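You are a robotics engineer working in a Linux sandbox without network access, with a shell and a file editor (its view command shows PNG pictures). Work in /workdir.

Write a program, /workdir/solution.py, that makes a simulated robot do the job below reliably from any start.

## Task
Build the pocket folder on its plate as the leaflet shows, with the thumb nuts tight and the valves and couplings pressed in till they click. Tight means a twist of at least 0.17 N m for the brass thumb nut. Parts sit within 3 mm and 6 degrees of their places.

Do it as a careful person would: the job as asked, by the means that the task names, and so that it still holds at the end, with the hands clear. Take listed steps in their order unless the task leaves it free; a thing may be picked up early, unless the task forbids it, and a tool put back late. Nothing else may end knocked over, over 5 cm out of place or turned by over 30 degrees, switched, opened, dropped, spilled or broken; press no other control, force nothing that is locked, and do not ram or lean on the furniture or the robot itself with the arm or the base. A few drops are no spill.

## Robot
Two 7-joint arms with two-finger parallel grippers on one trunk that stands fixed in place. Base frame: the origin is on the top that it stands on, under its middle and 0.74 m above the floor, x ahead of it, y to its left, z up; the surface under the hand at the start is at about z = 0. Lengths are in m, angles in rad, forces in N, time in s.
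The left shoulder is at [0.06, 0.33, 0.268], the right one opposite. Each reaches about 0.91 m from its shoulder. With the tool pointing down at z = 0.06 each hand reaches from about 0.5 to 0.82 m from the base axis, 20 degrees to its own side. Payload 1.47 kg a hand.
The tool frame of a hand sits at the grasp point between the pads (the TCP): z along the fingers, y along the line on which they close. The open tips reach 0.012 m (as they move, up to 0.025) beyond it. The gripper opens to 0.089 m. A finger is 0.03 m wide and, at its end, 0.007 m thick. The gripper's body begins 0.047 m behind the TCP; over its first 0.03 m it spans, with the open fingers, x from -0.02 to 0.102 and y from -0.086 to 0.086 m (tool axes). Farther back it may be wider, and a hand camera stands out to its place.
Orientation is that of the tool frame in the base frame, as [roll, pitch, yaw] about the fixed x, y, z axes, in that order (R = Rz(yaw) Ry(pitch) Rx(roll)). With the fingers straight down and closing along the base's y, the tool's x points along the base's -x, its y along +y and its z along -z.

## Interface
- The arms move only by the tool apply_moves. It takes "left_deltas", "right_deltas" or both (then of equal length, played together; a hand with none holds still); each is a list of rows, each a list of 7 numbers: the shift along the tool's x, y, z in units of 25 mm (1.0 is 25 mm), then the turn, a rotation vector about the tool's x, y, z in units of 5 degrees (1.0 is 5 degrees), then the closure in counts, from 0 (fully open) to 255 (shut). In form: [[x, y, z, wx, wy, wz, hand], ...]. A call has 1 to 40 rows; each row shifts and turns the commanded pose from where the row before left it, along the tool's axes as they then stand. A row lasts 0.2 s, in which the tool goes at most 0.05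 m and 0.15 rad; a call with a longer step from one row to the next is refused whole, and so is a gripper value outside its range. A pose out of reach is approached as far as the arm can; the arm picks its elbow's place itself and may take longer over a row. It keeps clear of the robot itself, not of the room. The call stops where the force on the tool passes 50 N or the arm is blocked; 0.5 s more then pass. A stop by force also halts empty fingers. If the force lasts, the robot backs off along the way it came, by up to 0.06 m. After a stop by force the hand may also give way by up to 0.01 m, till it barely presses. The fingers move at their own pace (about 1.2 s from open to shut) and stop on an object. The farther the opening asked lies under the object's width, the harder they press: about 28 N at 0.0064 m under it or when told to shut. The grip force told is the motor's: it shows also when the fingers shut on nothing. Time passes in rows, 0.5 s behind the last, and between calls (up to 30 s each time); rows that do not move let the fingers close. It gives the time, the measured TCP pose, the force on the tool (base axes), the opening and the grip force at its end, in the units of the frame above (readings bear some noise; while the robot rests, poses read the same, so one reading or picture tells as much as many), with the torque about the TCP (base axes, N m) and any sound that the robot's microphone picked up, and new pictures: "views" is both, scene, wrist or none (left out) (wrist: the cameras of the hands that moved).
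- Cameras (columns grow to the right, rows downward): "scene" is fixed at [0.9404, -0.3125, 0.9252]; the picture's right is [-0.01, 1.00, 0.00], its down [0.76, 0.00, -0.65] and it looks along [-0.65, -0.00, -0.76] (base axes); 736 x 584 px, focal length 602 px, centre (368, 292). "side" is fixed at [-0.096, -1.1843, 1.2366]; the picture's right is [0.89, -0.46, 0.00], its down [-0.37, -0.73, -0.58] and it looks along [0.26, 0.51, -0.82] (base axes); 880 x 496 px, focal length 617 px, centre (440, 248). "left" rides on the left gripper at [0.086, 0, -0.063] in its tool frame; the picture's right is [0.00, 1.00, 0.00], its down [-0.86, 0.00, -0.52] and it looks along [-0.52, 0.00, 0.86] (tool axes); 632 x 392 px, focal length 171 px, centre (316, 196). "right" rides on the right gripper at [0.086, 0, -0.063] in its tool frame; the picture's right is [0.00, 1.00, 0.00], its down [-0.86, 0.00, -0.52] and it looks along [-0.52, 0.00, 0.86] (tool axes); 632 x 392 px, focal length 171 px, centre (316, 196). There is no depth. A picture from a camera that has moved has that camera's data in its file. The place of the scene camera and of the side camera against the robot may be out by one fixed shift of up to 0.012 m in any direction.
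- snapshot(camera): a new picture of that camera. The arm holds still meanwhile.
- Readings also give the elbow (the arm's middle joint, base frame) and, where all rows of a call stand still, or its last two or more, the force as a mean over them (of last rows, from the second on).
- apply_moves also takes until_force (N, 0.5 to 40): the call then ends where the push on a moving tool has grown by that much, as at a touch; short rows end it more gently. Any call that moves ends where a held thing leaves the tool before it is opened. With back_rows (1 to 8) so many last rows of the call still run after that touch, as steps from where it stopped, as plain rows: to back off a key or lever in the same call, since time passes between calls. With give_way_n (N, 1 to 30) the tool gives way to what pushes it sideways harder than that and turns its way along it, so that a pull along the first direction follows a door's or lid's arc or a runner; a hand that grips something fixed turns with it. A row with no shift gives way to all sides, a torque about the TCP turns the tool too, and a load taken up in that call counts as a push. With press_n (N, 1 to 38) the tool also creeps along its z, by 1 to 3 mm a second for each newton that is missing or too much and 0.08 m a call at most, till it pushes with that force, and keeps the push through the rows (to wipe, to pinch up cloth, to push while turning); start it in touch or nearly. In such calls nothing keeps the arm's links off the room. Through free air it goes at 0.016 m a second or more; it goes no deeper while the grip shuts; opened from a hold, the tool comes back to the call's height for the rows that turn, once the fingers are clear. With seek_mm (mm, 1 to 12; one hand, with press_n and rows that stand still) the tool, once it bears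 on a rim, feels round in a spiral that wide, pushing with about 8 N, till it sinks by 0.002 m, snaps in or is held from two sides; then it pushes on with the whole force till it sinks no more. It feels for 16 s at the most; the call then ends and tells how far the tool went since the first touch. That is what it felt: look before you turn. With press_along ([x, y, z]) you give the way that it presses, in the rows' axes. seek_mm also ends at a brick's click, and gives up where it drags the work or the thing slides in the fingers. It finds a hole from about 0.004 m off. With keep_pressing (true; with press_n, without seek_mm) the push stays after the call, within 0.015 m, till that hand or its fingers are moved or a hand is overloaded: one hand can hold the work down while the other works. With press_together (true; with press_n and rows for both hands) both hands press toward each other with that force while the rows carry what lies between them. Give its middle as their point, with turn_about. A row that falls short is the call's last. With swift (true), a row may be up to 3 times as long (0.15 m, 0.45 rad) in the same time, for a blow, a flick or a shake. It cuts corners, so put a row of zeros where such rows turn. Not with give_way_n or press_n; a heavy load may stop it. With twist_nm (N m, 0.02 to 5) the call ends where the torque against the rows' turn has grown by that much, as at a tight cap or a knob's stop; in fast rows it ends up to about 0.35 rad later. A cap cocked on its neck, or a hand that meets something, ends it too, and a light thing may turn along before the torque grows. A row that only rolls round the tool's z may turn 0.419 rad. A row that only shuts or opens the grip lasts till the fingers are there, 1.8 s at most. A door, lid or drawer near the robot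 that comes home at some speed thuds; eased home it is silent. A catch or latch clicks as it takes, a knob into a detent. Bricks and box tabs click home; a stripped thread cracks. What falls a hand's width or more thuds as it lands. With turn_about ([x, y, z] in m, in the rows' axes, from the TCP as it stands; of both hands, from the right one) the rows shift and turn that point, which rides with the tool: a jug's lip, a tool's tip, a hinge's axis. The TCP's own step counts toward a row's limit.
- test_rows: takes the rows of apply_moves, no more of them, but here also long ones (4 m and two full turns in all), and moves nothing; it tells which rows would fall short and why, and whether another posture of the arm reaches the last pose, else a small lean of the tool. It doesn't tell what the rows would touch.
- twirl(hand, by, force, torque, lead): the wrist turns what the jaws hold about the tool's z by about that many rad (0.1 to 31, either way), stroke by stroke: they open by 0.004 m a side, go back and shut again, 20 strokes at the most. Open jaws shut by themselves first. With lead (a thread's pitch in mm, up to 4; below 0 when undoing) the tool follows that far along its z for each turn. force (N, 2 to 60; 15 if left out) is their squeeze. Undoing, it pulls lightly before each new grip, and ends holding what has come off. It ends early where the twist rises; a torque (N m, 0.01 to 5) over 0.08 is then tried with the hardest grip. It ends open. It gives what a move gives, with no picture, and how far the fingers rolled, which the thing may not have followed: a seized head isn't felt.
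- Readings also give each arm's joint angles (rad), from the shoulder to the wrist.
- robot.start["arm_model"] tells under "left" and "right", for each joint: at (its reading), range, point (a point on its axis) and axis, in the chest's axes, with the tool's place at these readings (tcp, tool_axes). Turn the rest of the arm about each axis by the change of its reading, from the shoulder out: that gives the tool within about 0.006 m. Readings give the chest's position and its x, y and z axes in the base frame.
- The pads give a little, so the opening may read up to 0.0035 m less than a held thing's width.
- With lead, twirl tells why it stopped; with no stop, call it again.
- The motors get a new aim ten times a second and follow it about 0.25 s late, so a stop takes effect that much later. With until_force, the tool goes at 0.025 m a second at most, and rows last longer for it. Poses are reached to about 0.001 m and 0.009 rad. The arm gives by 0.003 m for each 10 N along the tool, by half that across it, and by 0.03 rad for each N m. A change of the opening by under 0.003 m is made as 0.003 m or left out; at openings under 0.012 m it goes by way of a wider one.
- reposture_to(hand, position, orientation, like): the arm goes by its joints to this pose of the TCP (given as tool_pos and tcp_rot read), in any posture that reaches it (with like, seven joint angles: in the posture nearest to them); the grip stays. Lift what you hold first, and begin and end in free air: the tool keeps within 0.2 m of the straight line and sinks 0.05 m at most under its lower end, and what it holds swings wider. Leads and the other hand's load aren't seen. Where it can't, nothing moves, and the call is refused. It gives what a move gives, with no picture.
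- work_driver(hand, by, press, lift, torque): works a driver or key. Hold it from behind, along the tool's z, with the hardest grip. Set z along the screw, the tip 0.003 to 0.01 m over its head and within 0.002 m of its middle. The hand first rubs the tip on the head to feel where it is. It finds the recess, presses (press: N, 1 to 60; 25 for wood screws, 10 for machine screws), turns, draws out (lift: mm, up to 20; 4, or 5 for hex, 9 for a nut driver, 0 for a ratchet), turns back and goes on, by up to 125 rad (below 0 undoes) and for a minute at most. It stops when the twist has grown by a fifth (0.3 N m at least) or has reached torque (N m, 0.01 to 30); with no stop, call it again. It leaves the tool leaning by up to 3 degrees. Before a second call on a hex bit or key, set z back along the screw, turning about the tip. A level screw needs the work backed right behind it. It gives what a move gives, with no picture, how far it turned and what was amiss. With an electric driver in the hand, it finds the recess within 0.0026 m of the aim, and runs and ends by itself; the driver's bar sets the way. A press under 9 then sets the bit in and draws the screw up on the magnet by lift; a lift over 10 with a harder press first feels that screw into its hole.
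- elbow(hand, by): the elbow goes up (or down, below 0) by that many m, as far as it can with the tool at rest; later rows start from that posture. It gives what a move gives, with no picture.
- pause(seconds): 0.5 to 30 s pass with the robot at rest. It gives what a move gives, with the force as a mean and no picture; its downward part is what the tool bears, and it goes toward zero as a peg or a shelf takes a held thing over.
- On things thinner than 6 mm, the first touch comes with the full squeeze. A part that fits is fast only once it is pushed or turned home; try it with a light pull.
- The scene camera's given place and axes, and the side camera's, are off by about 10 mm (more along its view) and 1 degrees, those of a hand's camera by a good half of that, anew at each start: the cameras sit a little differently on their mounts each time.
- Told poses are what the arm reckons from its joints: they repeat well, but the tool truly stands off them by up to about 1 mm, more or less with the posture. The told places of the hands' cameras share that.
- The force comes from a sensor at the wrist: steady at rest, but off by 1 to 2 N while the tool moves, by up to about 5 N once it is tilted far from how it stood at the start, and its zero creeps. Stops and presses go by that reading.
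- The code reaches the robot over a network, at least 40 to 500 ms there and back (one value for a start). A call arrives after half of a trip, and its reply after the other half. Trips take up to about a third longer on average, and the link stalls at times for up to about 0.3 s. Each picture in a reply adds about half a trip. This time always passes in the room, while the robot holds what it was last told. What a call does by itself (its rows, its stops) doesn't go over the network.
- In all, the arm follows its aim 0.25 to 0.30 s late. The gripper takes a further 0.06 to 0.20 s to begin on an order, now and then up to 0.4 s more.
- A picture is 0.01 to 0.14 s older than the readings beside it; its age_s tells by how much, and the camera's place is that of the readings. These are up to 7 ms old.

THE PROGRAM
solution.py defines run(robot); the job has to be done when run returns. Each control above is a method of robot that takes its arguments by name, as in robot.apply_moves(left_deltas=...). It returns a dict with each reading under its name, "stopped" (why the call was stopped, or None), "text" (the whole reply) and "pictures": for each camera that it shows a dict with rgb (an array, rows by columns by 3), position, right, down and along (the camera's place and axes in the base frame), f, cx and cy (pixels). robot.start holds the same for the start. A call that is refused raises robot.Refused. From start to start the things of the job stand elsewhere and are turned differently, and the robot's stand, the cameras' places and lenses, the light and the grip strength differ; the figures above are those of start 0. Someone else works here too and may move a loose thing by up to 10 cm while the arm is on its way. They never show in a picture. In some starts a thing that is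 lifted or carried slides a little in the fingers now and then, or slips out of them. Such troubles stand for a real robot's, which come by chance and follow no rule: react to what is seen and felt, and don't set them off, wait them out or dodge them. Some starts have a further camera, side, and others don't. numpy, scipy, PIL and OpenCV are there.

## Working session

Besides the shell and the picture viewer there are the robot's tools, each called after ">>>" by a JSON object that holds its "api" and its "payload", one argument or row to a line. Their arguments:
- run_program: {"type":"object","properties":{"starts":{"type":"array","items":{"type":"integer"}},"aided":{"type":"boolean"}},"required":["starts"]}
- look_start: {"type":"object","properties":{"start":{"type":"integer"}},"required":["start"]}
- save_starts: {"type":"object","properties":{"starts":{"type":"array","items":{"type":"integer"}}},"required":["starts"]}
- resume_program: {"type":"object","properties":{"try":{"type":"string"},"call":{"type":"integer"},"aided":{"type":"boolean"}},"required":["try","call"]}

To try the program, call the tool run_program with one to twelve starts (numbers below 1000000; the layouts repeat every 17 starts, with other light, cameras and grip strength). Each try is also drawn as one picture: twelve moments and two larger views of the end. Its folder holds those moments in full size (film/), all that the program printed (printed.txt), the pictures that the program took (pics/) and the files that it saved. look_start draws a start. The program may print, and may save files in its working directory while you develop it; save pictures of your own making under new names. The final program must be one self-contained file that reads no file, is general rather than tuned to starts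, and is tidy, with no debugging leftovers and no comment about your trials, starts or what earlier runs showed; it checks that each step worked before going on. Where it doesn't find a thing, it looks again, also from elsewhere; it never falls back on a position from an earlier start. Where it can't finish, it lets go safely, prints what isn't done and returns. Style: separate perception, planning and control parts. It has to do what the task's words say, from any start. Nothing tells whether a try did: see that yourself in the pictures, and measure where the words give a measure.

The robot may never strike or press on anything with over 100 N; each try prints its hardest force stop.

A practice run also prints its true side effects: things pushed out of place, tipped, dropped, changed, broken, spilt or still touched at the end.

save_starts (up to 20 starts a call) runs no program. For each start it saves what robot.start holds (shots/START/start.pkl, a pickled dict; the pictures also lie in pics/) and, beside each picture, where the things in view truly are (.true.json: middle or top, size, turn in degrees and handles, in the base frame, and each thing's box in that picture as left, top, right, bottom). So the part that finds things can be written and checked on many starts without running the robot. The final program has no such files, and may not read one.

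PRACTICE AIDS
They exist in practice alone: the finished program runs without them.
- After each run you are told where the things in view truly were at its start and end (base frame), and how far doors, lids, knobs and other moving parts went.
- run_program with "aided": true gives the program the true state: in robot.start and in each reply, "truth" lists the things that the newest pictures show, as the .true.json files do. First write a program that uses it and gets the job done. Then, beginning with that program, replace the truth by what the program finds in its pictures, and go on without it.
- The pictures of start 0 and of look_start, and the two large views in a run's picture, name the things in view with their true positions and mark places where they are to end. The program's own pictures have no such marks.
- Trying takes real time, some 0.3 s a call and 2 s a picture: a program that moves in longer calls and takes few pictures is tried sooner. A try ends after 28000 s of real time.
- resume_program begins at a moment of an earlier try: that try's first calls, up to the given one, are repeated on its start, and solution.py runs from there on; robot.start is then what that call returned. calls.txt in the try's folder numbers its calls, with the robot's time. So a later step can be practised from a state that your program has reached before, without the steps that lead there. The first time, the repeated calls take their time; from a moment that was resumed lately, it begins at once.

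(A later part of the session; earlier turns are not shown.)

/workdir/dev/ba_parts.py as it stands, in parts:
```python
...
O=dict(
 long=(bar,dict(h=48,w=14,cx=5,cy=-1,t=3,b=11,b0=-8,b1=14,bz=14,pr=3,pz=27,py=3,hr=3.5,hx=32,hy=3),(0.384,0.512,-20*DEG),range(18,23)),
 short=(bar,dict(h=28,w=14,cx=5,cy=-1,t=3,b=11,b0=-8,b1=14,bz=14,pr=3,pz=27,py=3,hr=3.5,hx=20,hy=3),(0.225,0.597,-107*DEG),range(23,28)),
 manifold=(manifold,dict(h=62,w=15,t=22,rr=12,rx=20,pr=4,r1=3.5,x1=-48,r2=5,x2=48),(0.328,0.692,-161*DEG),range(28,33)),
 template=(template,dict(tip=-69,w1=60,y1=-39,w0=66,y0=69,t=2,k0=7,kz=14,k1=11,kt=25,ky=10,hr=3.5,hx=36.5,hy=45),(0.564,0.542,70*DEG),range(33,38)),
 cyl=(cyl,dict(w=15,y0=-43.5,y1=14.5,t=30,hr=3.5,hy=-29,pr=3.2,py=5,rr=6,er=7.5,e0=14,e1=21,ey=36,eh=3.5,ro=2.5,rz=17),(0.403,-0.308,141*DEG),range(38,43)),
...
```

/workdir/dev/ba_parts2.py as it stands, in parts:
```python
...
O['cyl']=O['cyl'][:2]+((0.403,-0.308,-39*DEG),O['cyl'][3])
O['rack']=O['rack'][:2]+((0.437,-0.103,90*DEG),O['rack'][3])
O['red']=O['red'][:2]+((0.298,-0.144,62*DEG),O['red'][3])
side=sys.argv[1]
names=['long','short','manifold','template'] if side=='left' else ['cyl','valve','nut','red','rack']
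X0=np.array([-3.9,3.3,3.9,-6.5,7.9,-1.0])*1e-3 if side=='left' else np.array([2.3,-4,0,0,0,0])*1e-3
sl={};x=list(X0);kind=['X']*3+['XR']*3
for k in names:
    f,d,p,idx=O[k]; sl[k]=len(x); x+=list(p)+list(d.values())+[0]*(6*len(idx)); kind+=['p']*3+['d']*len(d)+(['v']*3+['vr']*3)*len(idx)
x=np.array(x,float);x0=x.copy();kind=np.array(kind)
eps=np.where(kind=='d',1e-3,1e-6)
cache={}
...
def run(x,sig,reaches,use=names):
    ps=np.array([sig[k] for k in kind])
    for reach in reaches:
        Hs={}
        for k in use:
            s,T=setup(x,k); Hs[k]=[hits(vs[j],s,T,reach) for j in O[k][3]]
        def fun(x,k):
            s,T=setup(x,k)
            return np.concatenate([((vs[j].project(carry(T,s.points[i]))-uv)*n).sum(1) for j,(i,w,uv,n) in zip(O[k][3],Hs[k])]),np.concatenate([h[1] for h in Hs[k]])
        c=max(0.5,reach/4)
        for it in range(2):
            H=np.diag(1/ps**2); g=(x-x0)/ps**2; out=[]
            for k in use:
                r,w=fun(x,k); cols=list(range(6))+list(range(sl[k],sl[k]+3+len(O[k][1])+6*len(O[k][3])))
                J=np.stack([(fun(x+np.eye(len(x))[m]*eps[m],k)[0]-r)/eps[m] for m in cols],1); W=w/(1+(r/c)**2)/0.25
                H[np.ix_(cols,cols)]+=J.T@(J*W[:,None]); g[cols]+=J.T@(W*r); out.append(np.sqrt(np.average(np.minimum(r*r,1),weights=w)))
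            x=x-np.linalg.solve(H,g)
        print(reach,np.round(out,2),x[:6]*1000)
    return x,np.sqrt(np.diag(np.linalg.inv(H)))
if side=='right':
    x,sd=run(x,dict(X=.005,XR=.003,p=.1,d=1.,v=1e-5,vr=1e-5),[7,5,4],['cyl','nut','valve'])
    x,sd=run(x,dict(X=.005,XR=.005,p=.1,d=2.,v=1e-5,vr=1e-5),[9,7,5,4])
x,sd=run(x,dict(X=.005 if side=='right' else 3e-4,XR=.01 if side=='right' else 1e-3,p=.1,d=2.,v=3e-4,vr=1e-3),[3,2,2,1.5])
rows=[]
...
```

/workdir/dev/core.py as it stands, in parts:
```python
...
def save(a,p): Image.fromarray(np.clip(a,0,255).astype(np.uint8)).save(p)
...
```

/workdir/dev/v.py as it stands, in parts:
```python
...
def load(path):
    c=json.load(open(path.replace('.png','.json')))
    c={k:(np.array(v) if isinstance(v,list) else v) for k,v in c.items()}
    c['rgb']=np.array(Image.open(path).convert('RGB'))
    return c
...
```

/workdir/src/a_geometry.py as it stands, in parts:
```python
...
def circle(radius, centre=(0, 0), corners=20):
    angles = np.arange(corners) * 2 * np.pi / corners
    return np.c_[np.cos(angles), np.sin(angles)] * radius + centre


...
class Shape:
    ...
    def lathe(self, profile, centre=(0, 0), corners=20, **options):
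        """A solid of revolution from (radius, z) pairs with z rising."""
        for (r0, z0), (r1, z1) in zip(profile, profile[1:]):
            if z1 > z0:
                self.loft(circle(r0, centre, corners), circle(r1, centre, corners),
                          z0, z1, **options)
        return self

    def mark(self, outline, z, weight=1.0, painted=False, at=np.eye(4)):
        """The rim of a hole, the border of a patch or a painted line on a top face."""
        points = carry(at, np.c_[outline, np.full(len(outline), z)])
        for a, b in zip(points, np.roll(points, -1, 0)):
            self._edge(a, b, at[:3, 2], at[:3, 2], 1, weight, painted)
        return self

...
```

View /workdir/pics/b.png

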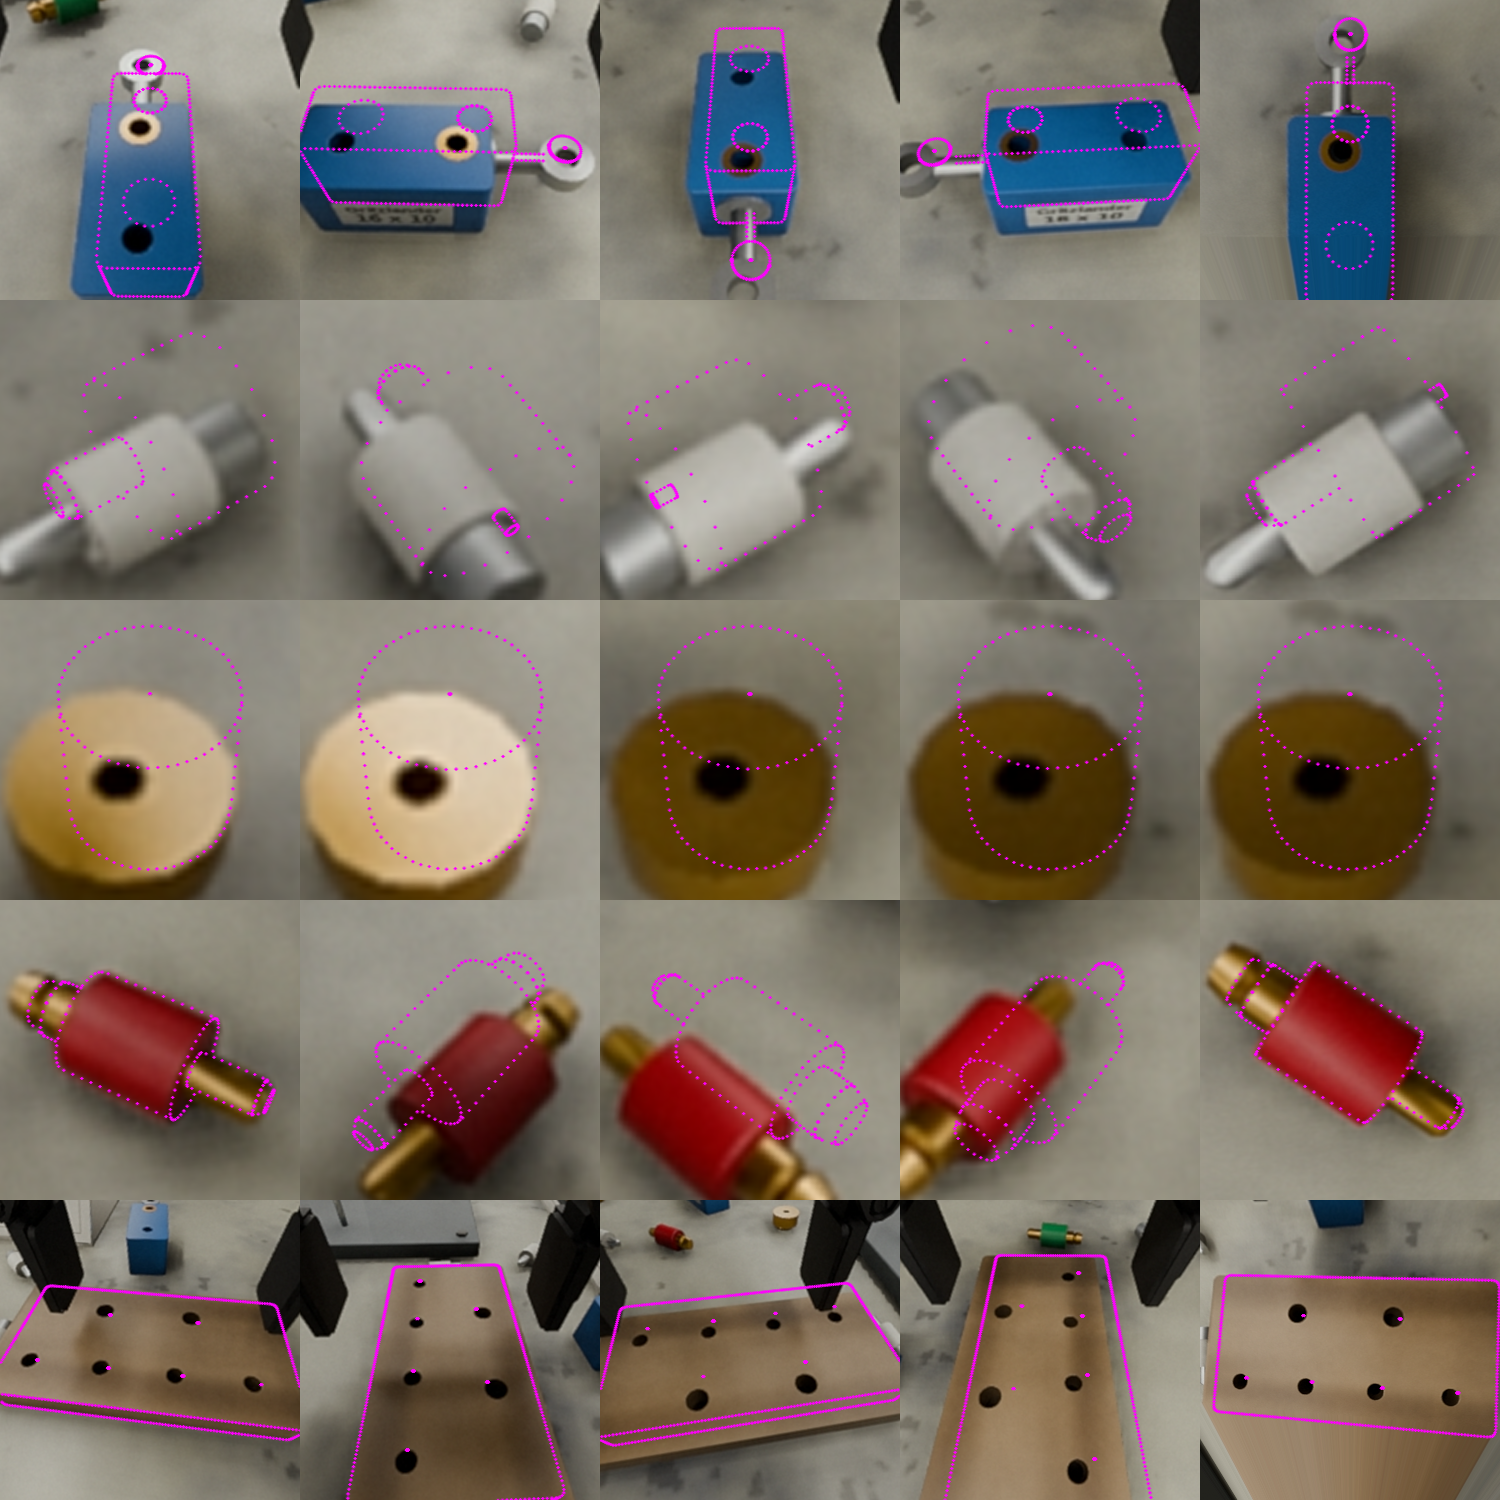

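```bash
cd /workdir; sed -i 's/np.array(\[2.3,-4,0,0,0,0\])/np.array([-2.7,5,0,0,0,0])/' dev/ba_parts2.py; python dev/ba_parts2.py right
```

```text
7 [0.71 0.6  0.73] [-2.3038  3.7548  1.8393 -2.8768 -0.1498 -3.4255]
5 [0.6  0.59 0.66] [-2.2835  3.5799  2.121  -4.3424  0.0817 -4.4269]
4 [0.56 0.58 0.64] [-2.2748  3.6598  2.0923 -4.0222  0.0547 -4.7888]
9 [0.66 0.74 0.63 0.93 0.9 ] [-2.4386  3.5464  2.5217 -2.2329  1.3405 -1.6307]
7 [0.65 0.76 0.58 0.92 0.88] [-2.3692  3.6906  2.7503 -0.1394  0.7044 -2.3055]
5 [0.59 0.74 0.55 0.91 0.58] [-2.3576  3.6339  2.9469 -0.2153  0.6822 -2.088 ]
4 [0.57 0.73 0.53 0.87 0.5 ] [-2.4119  3.3904  3.115  -1.7809  1.1809 -2.0641]
3 [0.48 0.64 0.32 0.8  0.45] [-2.3731  2.9823  3.9108 -2.2403  1.1746 -2.0593]
2 [0.42 0.52 0.28 0.67 0.41] [-2.3654  2.8063  4.1083 -3.2303  1.3369 -2.6782]
2 [0.43 0.5  0.28 0.64 0.42] [-2.3606  2.7597  4.1518 -3.3824  1.3018 -2.8552]
1.5 [0.39 0.46 0.27 0.57 0.38] [-2.3298  2.7418  4.1587 -3.4804  1.0033 -2.7437]
cyl [ 0.4021 -0.3083] -38.8290686092983 w=14.47(0.05) y0=-41.52(0.90) y1=12.95(0.90) t=29.08(0.14) hr=3.58(0.04) hy=-29.09(0.90) pr=4.42(0.04) py=4.82(0.90) rr=4.43(0.04) er=7.91(0.05) e0=16.19(0.20) e1=16.44(0.15) ey=35.84(0.90) eh=3.64(0.06) ro=2.51(0.06) rz=16.96(0.20)
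valve [ 0.3532 -0.2123] -57.562531972794076 sr=1.83(0.04) s0=-16.69(1.00) b0=-5.80(1.00) br=6.91(0.04) b1=9.35(1.00) kr=3.79(0.07) k1=17.14(1.00)
nut [ 0.1829 -0.0413] 3.038900066170907 r=12.43(0.05) t=10.28(0.15) hr=2.82(0.05)
red [ 0.3025 -0.1456] 57.94721988232131 sr=0.93(0.05) s0=-20.00(1.00) b0=-7.70(1.00) br=4.79(0.06) b1=11.23(1.01) kr=3.14(0.05) k1=16.46(1.00)
rack [ 0.4388 -0.0999] 89.78476069878009 h=75.13(0.22) w=30.92(0.10) t=15.08(0.15) r1=0.00(0.02) s1=35.75(0.11) y1=16.09(0.07) r2=0.00(0.03) s2=51.07(0.18) y2=-21.15(0.08)
```

View /workdir/pics/b.png

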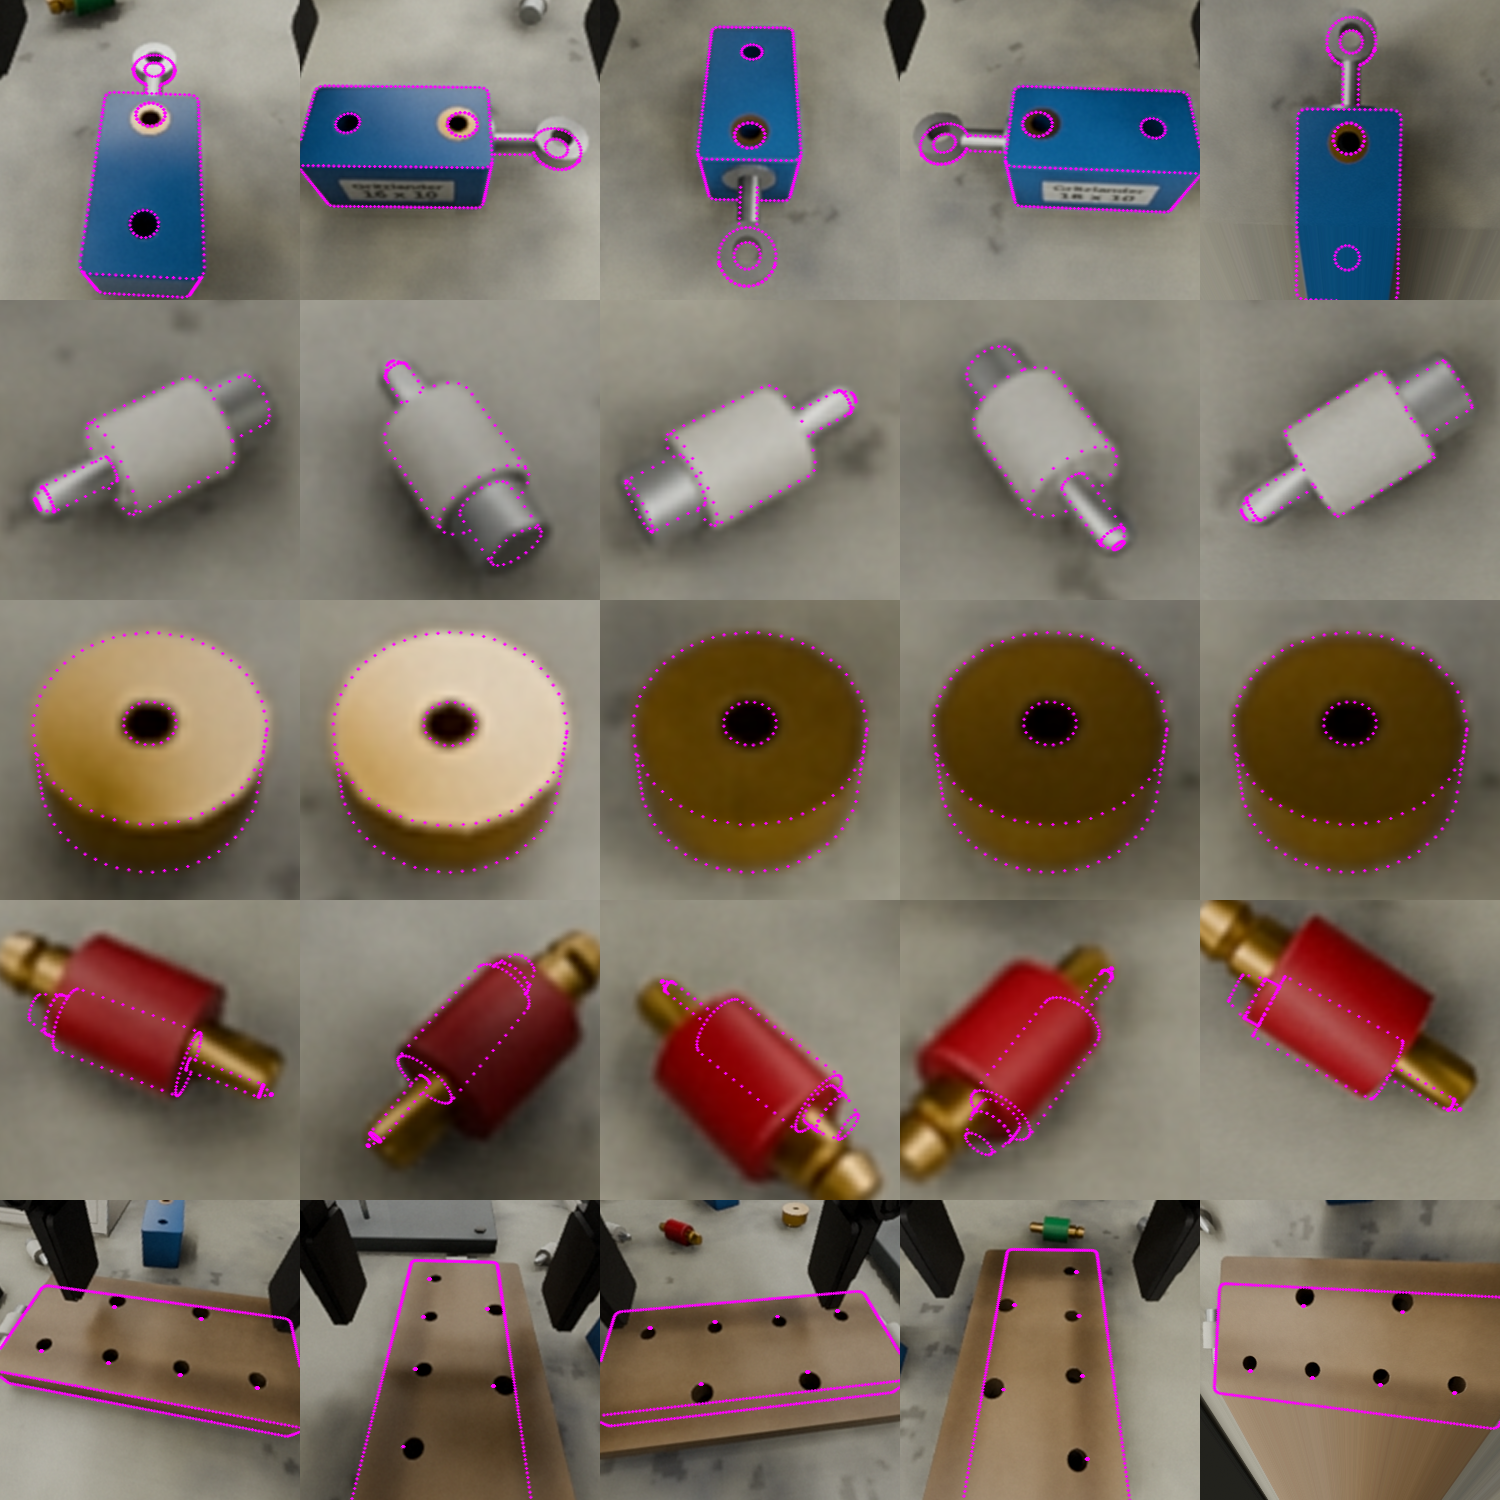

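```bash
cd /workdir; python - <<'EOF'
s=open('dev/ba_parts2.py').read()
s=s.replace("(0.437,-0.103,90*DEG)","(0.4445,-0.1,90*DEG)").replace("(0.298,-0.144,62*DEG)","(0.3065,-0.1440,58*DEG)")
s=s.replace("side=sys.argv[1]","""side=sys.argv[1]
O['cyl'][1].update(y0=-42.5,y1=13,hy=-29.7,ey=35.6,py=4.8,er=7.9,e0=15,e1=21,rz=18); O['rack'][1].update(h=76,w=38,t=16,y1=18,y2=-18,r1=3.5,r2=4.5); O['red'][1].update(br=9,s0=-23,b0=-10,b1=10,k1=23)
O['nut'][1].update(z0=4); O['valve'][1].update(sr=2.5,kr=5)
def nut(s,d):
    s.lathe([(d['r'],d['z0']),(d['r'],d['t'])],rims=(0,0.5)); s.mark(circle(d['hr']),d['t'])
O['nut']=(nut,)+O['nut'][1:]
FIX=dict(cyl=['w','t','y0'],nut=['t'],valve=['s0','br'],red=['s0'])""")
s=s.replace("['d']*len(d)","[('f' if n in FIX.get(k,[]) else 'd') for n in d]").replace("eps=np.where(kind=='d'","eps=np.where((kind=='d')|(kind=='f')").replace("ps=np.array([sig[k] for k in kind])","sig['f']=0.02; ps=np.array([sig[k] for k in kind])")
s=s.replace("np.array([-2.7,5,0,0,0,0])","np.array([-2.3,3.5,2,-3,1,-2.7])").replace("p=.1,d=1.,v=1e-5,vr=1e-5),[7,5,4]","p=.1,d=.02,v=1e-5,vr=1e-5),[4,3]").replace("p=.1,d=2.,v=1e-5,vr=1e-5),[9,7,5,4]","p=.1,d=.03,v=1e-5,vr=1e-5),[6,5,4,3]").replace("[3,2,2,1.5]","[2,2,1.5,1.5]")
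open('dev/ba_parts2.py','w').write(s)
EOF
python dev/ba_parts2.py right
```

```text
4 [0.76 0.52 0.77] [ -2.2391   3.0434   1.6238 -10.1588  -0.2952  -3.7891]
3 [0.69 0.36 0.68] [-2.3555  3.5131  1.3151 -7.3914  0.6756 -4.0201]
6 [0.69 0.72 0.52 0.87 0.86] [-2.4106  4.0288  1.7334  0.0017  1.4053 -3.9115]
5 [0.71 0.75 0.62 0.8  0.77] [-2.464   4.138   2.049   1.3874  1.8945 -4.0276]
4 [0.71 0.75 0.64 0.7  0.73] [-2.5218  4.1517  2.1237  1.6812  2.2762 -3.943 ]
3 [0.71 0.75 0.66 0.68 0.73] [-2.5615  4.2552  2.1261  2.7115  2.6264 -4.0814]
2 [0.5  0.58 0.29 0.5  0.36] [-2.7189  3.5629  0.9352 -4.241   3.7737 -4.5728]
2 [0.37 0.5  0.26 0.43 0.27] [-2.7158  3.4303  0.8463 -5.5408  3.7914 -5.0491]
1.5 [0.34 0.46 0.26 0.36 0.27] [-2.7226  3.412   0.8493 -5.8189  3.8327 -5.135 ]
1.5 [0.34 0.44 0.26 0.35 0.27] [-2.7277  3.4035  0.8524 -5.9171  3.8688 -5.0987]
cyl [ 0.4019 -0.3086] -38.63142636964123 w=14.95(0.02) y0=-42.50(0.02) y1=13.40(0.10) t=29.99(0.02) hr=3.68(0.04) hy=-29.71(0.07) pr=3.28(0.04) py=3.61(0.09) rr=5.78(0.03) er=8.15(0.04) e0=16.62(0.15) e1=23.38(0.09) ey=37.11(0.13) eh=3.61(0.04) ro=2.57(0.06) rz=17.47(0.18)
valve [ 0.3531 -0.2128] -57.71378403916988 sr=1.93(0.05) s0=-17.50(0.02) b0=-6.41(0.09) br=7.03(0.02) b1=9.28(0.10) kr=5.35(0.09) k1=17.39(0.13)
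nut [ 0.1829 -0.0413] 3.2684034914501727 r=12.50(0.04) t=14.00(0.02) hr=2.83(0.05) z0=4.08(0.17)
red [ 0.3079 -0.1457] 52.55808465939551 sr=3.75(0.04) s0=-23.00(0.02) b0=-10.69(0.08) br=8.71(0.03) b1=9.22(0.10) kr=4.68(0.04) k1=21.68(0.11)
rack [ 0.4464 -0.0996] 90.0242349093302 h=77.05(0.15) w=39.46(0.08) t=15.53(0.13) r1=4.17(0.02) s1=37.03(0.07) y1=20.12(0.05) r2=5.17(0.03) s2=51.50(0.12) y2=-19.03(0.06)
```

View /workdir/pics/b.png

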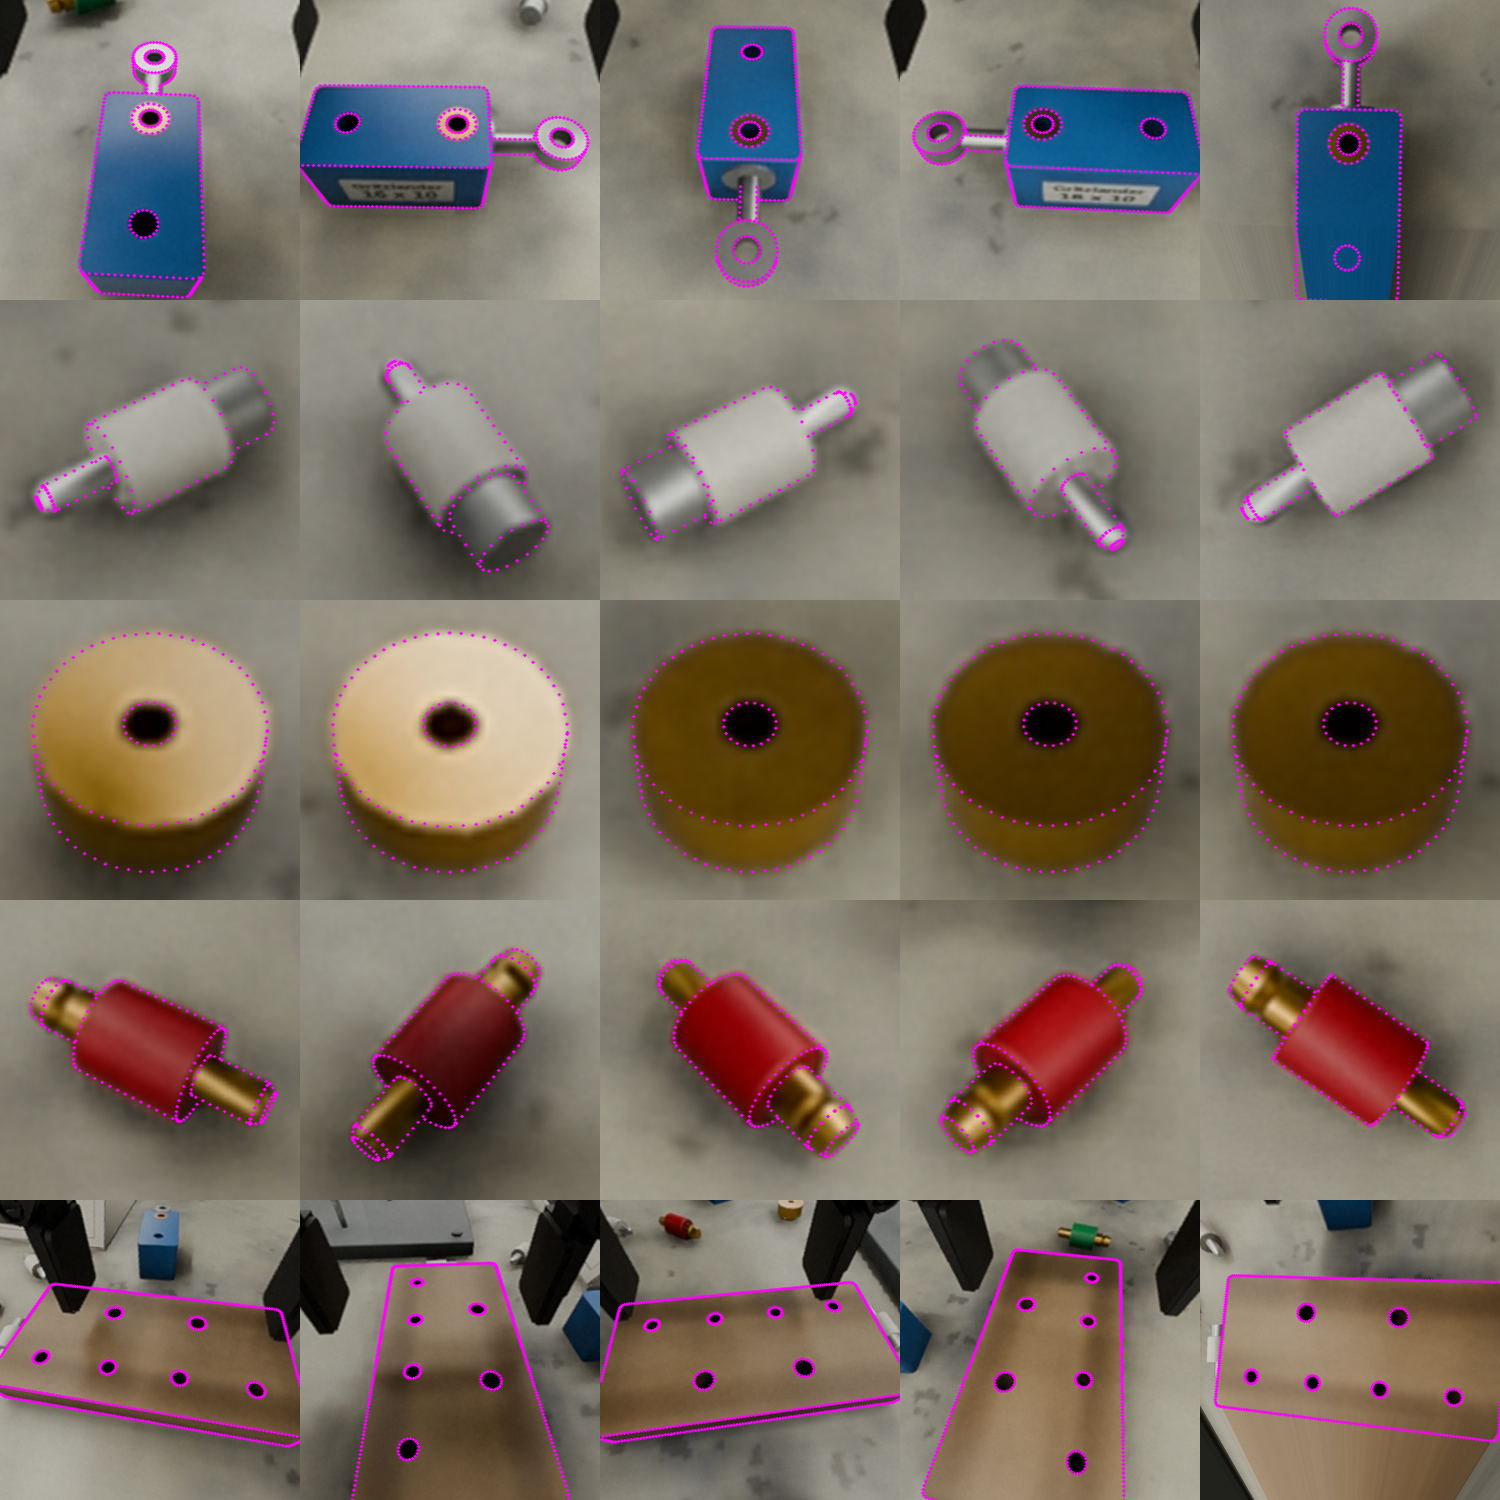

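```bash
cd /workdir; python - <<'EOF'
import json,pickle,numpy as np,collections
S=collections.defaultdict(set)
for s in range(17):
    for cam in ('scene','side','left','right'):
        try: t=json.load(open(f'shots/{s}/pics/000_{cam}.true.json'))
        except: continue
        for th in t['things']: S[th['name']].add((tuple(th['size']),th['tilt'],th['foot_top_z'][0]))
    st=pickle.load(open(f'shots/{s}/start.pkl','rb'))
    print(s,st['chest position'],st['left_tool_pos'],st['right_tool_pos'],list(st['pictures']))
for k,v in S.items(): print(k,v)
print(json.dumps(st['arm_model'])[:1500])
EOF
cat runs/006_start3/calls.txt | head -8; ls runs/006_start3 runs/006_start3/film
```

```text
0 [-0.0001, 0.0001, 0.2681] [0.3885, -0.0499, 0.3227] [0.0681, -0.7302, 0.2601] ['scene', 'right', 'left', 'side']
1 [0.0001, 0.0, 0.2681] [0.4621, -0.0305, 0.265] [0.0686, -0.7303, 0.2921] ['scene', 'right', 'left', 'side']
2 [-0.0001, 0.0, 0.268] [0.401, 0.4173, 0.3176] [0.4631, 0.0055, 0.3335] ['scene', 'right', 'left', 'side']
3 [0.0, 0.0001, 0.2679] [0.4078, 0.2185, 0.2638] [0.37, -0.1285, 0.3308] ['scene', 'right', 'left', 'side']
4 [0.0001, 0.0, 0.2679] [0.3614, 0.5293, 0.3683] [0.4624, 0.007, 0.2829] ['scene', 'right', 'left', 'side']
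5 [-0.0, 0.0001, 0.268] [0.4624, -0.0235, 0.2612] [0.0689, -0.7302, 0.3444] ['scene', 'right', 'left', 'side']
6 [-0.0001, -0.0001, 0.2681] [0.3564, 0.2953, 0.3548] [0.3875, -0.0591, 0.3582] ['scene', 'right', 'left', 'side']
7 [-0.0001, 0.0001, 0.2681] [0.3878, 0.2527, 0.3497] [0.4933, -0.0887, 0.3504] ['scene', 'right', 'left', 'side']
8 [-0.0001, 0.0, 0.2681] [0.3615, 0.1507, 0.3344] [0.3646, -0.1426, 0.3226] ['scene', 'right', 'left', 'side']
9 [-0.0, -0.0001, 0.2681] [0.4628, -0.0104, 0.3591] [0.4369, -0.3788, 0.2968] ['scene', 'right', 'left', 'side']
10 [-0.0001, -0.0002, 0.268] [0.3711, 0.1248, 0.3621] [0.3986, -0.2345, 0.2902] ['scene', 'right', 'left', 'side']
11 [-0.0, 0.0001, 0.2679] [0.4117, 0.2116, 0.3076] [0.3864, -0.059, 0.2634] ['scene', 'right', 'left', 'side']
12 [0.0, 0.0001, 0.268] [0.3344, 0.4467, 0.3654] [0.388, 0.0503, 0.3105] ['scene', 'right', 'left', 'side']
13 [0.0001, -0.0001, 0.2681] [0.4978, -0.0083, 0.3145] [0.422, -0.487, 0.3609] ['scene', 'right', 'left', 'side']
14 [-0.0001, 0.0, 0.2679] [0.4127, 0.2099, 0.2917] [0.3564, -0.1623, 0.3215] ['scene', 'right', 'left', 'side']
15 [0.0001, 0.0, 0.2679] [0.3551, 0.1664, 0.339] [0.3682, -0.1345, 0.3482] ['scene', 'right', 'left', 'side']
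16 [0.0002, 0.0001, 0.268] [0.4529, 0.0954, 0.2753] [0.4475, -0.3043, 0.2582] ['scene', 'right', 'left', 'side']
pocket template {((0.132, 0.138, 0.025), 0, 0.0)}
long folding bar {((0.096, 0.028, 0.027), 0, 0.0)}
air cylinder {((0.03, 0.087, 0.03), 0, 0.0)}
short folding bar {((0.056, 0.028, 0.027), 0, 0.0)}
air manifold {((0.124, 0.03, 0.022), 0, 0.0)}
brass thumb nut {((0.025, 0.025, 0.014), 0, 0.0)}
throttle valve {((0.014, 0.014, 0.035), 90, -0.003), ((0.014, 0.014, 0.035), 90, -0.001), ((0.014, 0.014, 0.035), 90, 0.0)}
{"left": {"at": [0.47508, -0.0658, 0.06178, 1.97816, 0.00436, 1.22958, -2.6056], "range": [[-3.05433, 3.05433], [-2.02458, 2.05949], [-3.05433, 3.05433], [-0.05236, 3.15905], [-3.05433, 3.05433], [-1.65806, 3.10669], [-3.05433, 3.05433]], "point": [[0.06, 0.33, 0.0], [0.06, 0.33, 0.0], [0.0429, 0.3388, 0.2924], [0.0879, 0.312, 0.2958], [0.3876, 0.1339, 0.2541], [0.3876, 0.1339, 0.2541], [0.453, 0.0951, 0.1571]], "axis": [[0.0, 0.0, -1.0], [0.4574, 0.8892, 0.0], [0.0584, -0.03, -0.9978], [0.5113, 0.8594, 0.0041], [-0.8104, 0.4806, 0.3351], [0.5101, 0.8601, 0.0], [0.0004, -0.0002, 1.0]], "slides": [false, false, false, false, false, false, false], "tcp": [0.4529, 0.0952, 0.0073], "tool_axes": [[-1.0, -0.0006, 0.0004], [-0.0006, 1.0, 0.0002], [-0.0004, 0.0002, -1.0]]}, "right": {"at": [1.24617, -0.58992, -0.97546, 2.22617, -0.49655, 1.30917, -2.64243], "range": [[-3.05433, 3.05433], [-2.02458, 2.05949], [-3.05433, 3.05433], [-0.05236, 3.15905], [-3.05433, 3.05433], [-1.65806, 3.10669], [-3.05433, 3.05433]], "point": [[0.06, -0.33, 0.0], [0.06, -0.33, 0.0], [0.008, -0.4845, 0.2435], [0.057, -0.4752, 0.2599], [0.3807, -0.3409, 0.2369], [0.3807, -0.3409, 0.2369], [0.4473, -0.3045, 0.1399]], "axis": [[0.0, 0.0, 1.0], [-0.9478, 0.319, 0.0], [-0.1775, -0.5273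, 0.8309], [-0.3121, 0.8309, 0.4606], [0.8481, 0.4622, -0.2591], [-0.4784, 0.8782, 0.0005], [-0.0006, 0.0003, -1.0]], "slides": [false, false, false, false, false, false, false], "tcp": [0.4472, -0.3045, -0.0099], "tool_axes": [[-
1 2.5 s apply_moves
2 4.0 s reposture_to
3 5.7 s pause
4 7.1 s apply_moves
5 8.6 s apply_moves
6 9.9 s apply_moves
7 11.3 s apply_moves
8 12.8 s apply_moves
runs/006_start3:
calls.txt
film
film.png
pics
printed.txt
solution.py

runs/006_start3/film:
00_0s.png
01_11s.png
02_28s.png
03_40s.png
04_51s.png
05_63s.png
06_80s.png
07_91s.png
08_103s.png
09_115s.png
10_136s.png
11_145s.png
```

```bash
cd /workdir; python - <<'EOF'
from PIL import Image
ims=[Image.open(f'shots/{s}/pics/000_scene.png').convert('RGB').resize((490,389)) for s in range(1,17)]
W=Image.new('RGB',(490*4,389*4))
for i,m in enumerate(ims): W.paste(m,(490*(i%4),389*(i//4)))
W.save('pics/a.png')
EOF
```

```text
(no output)
```

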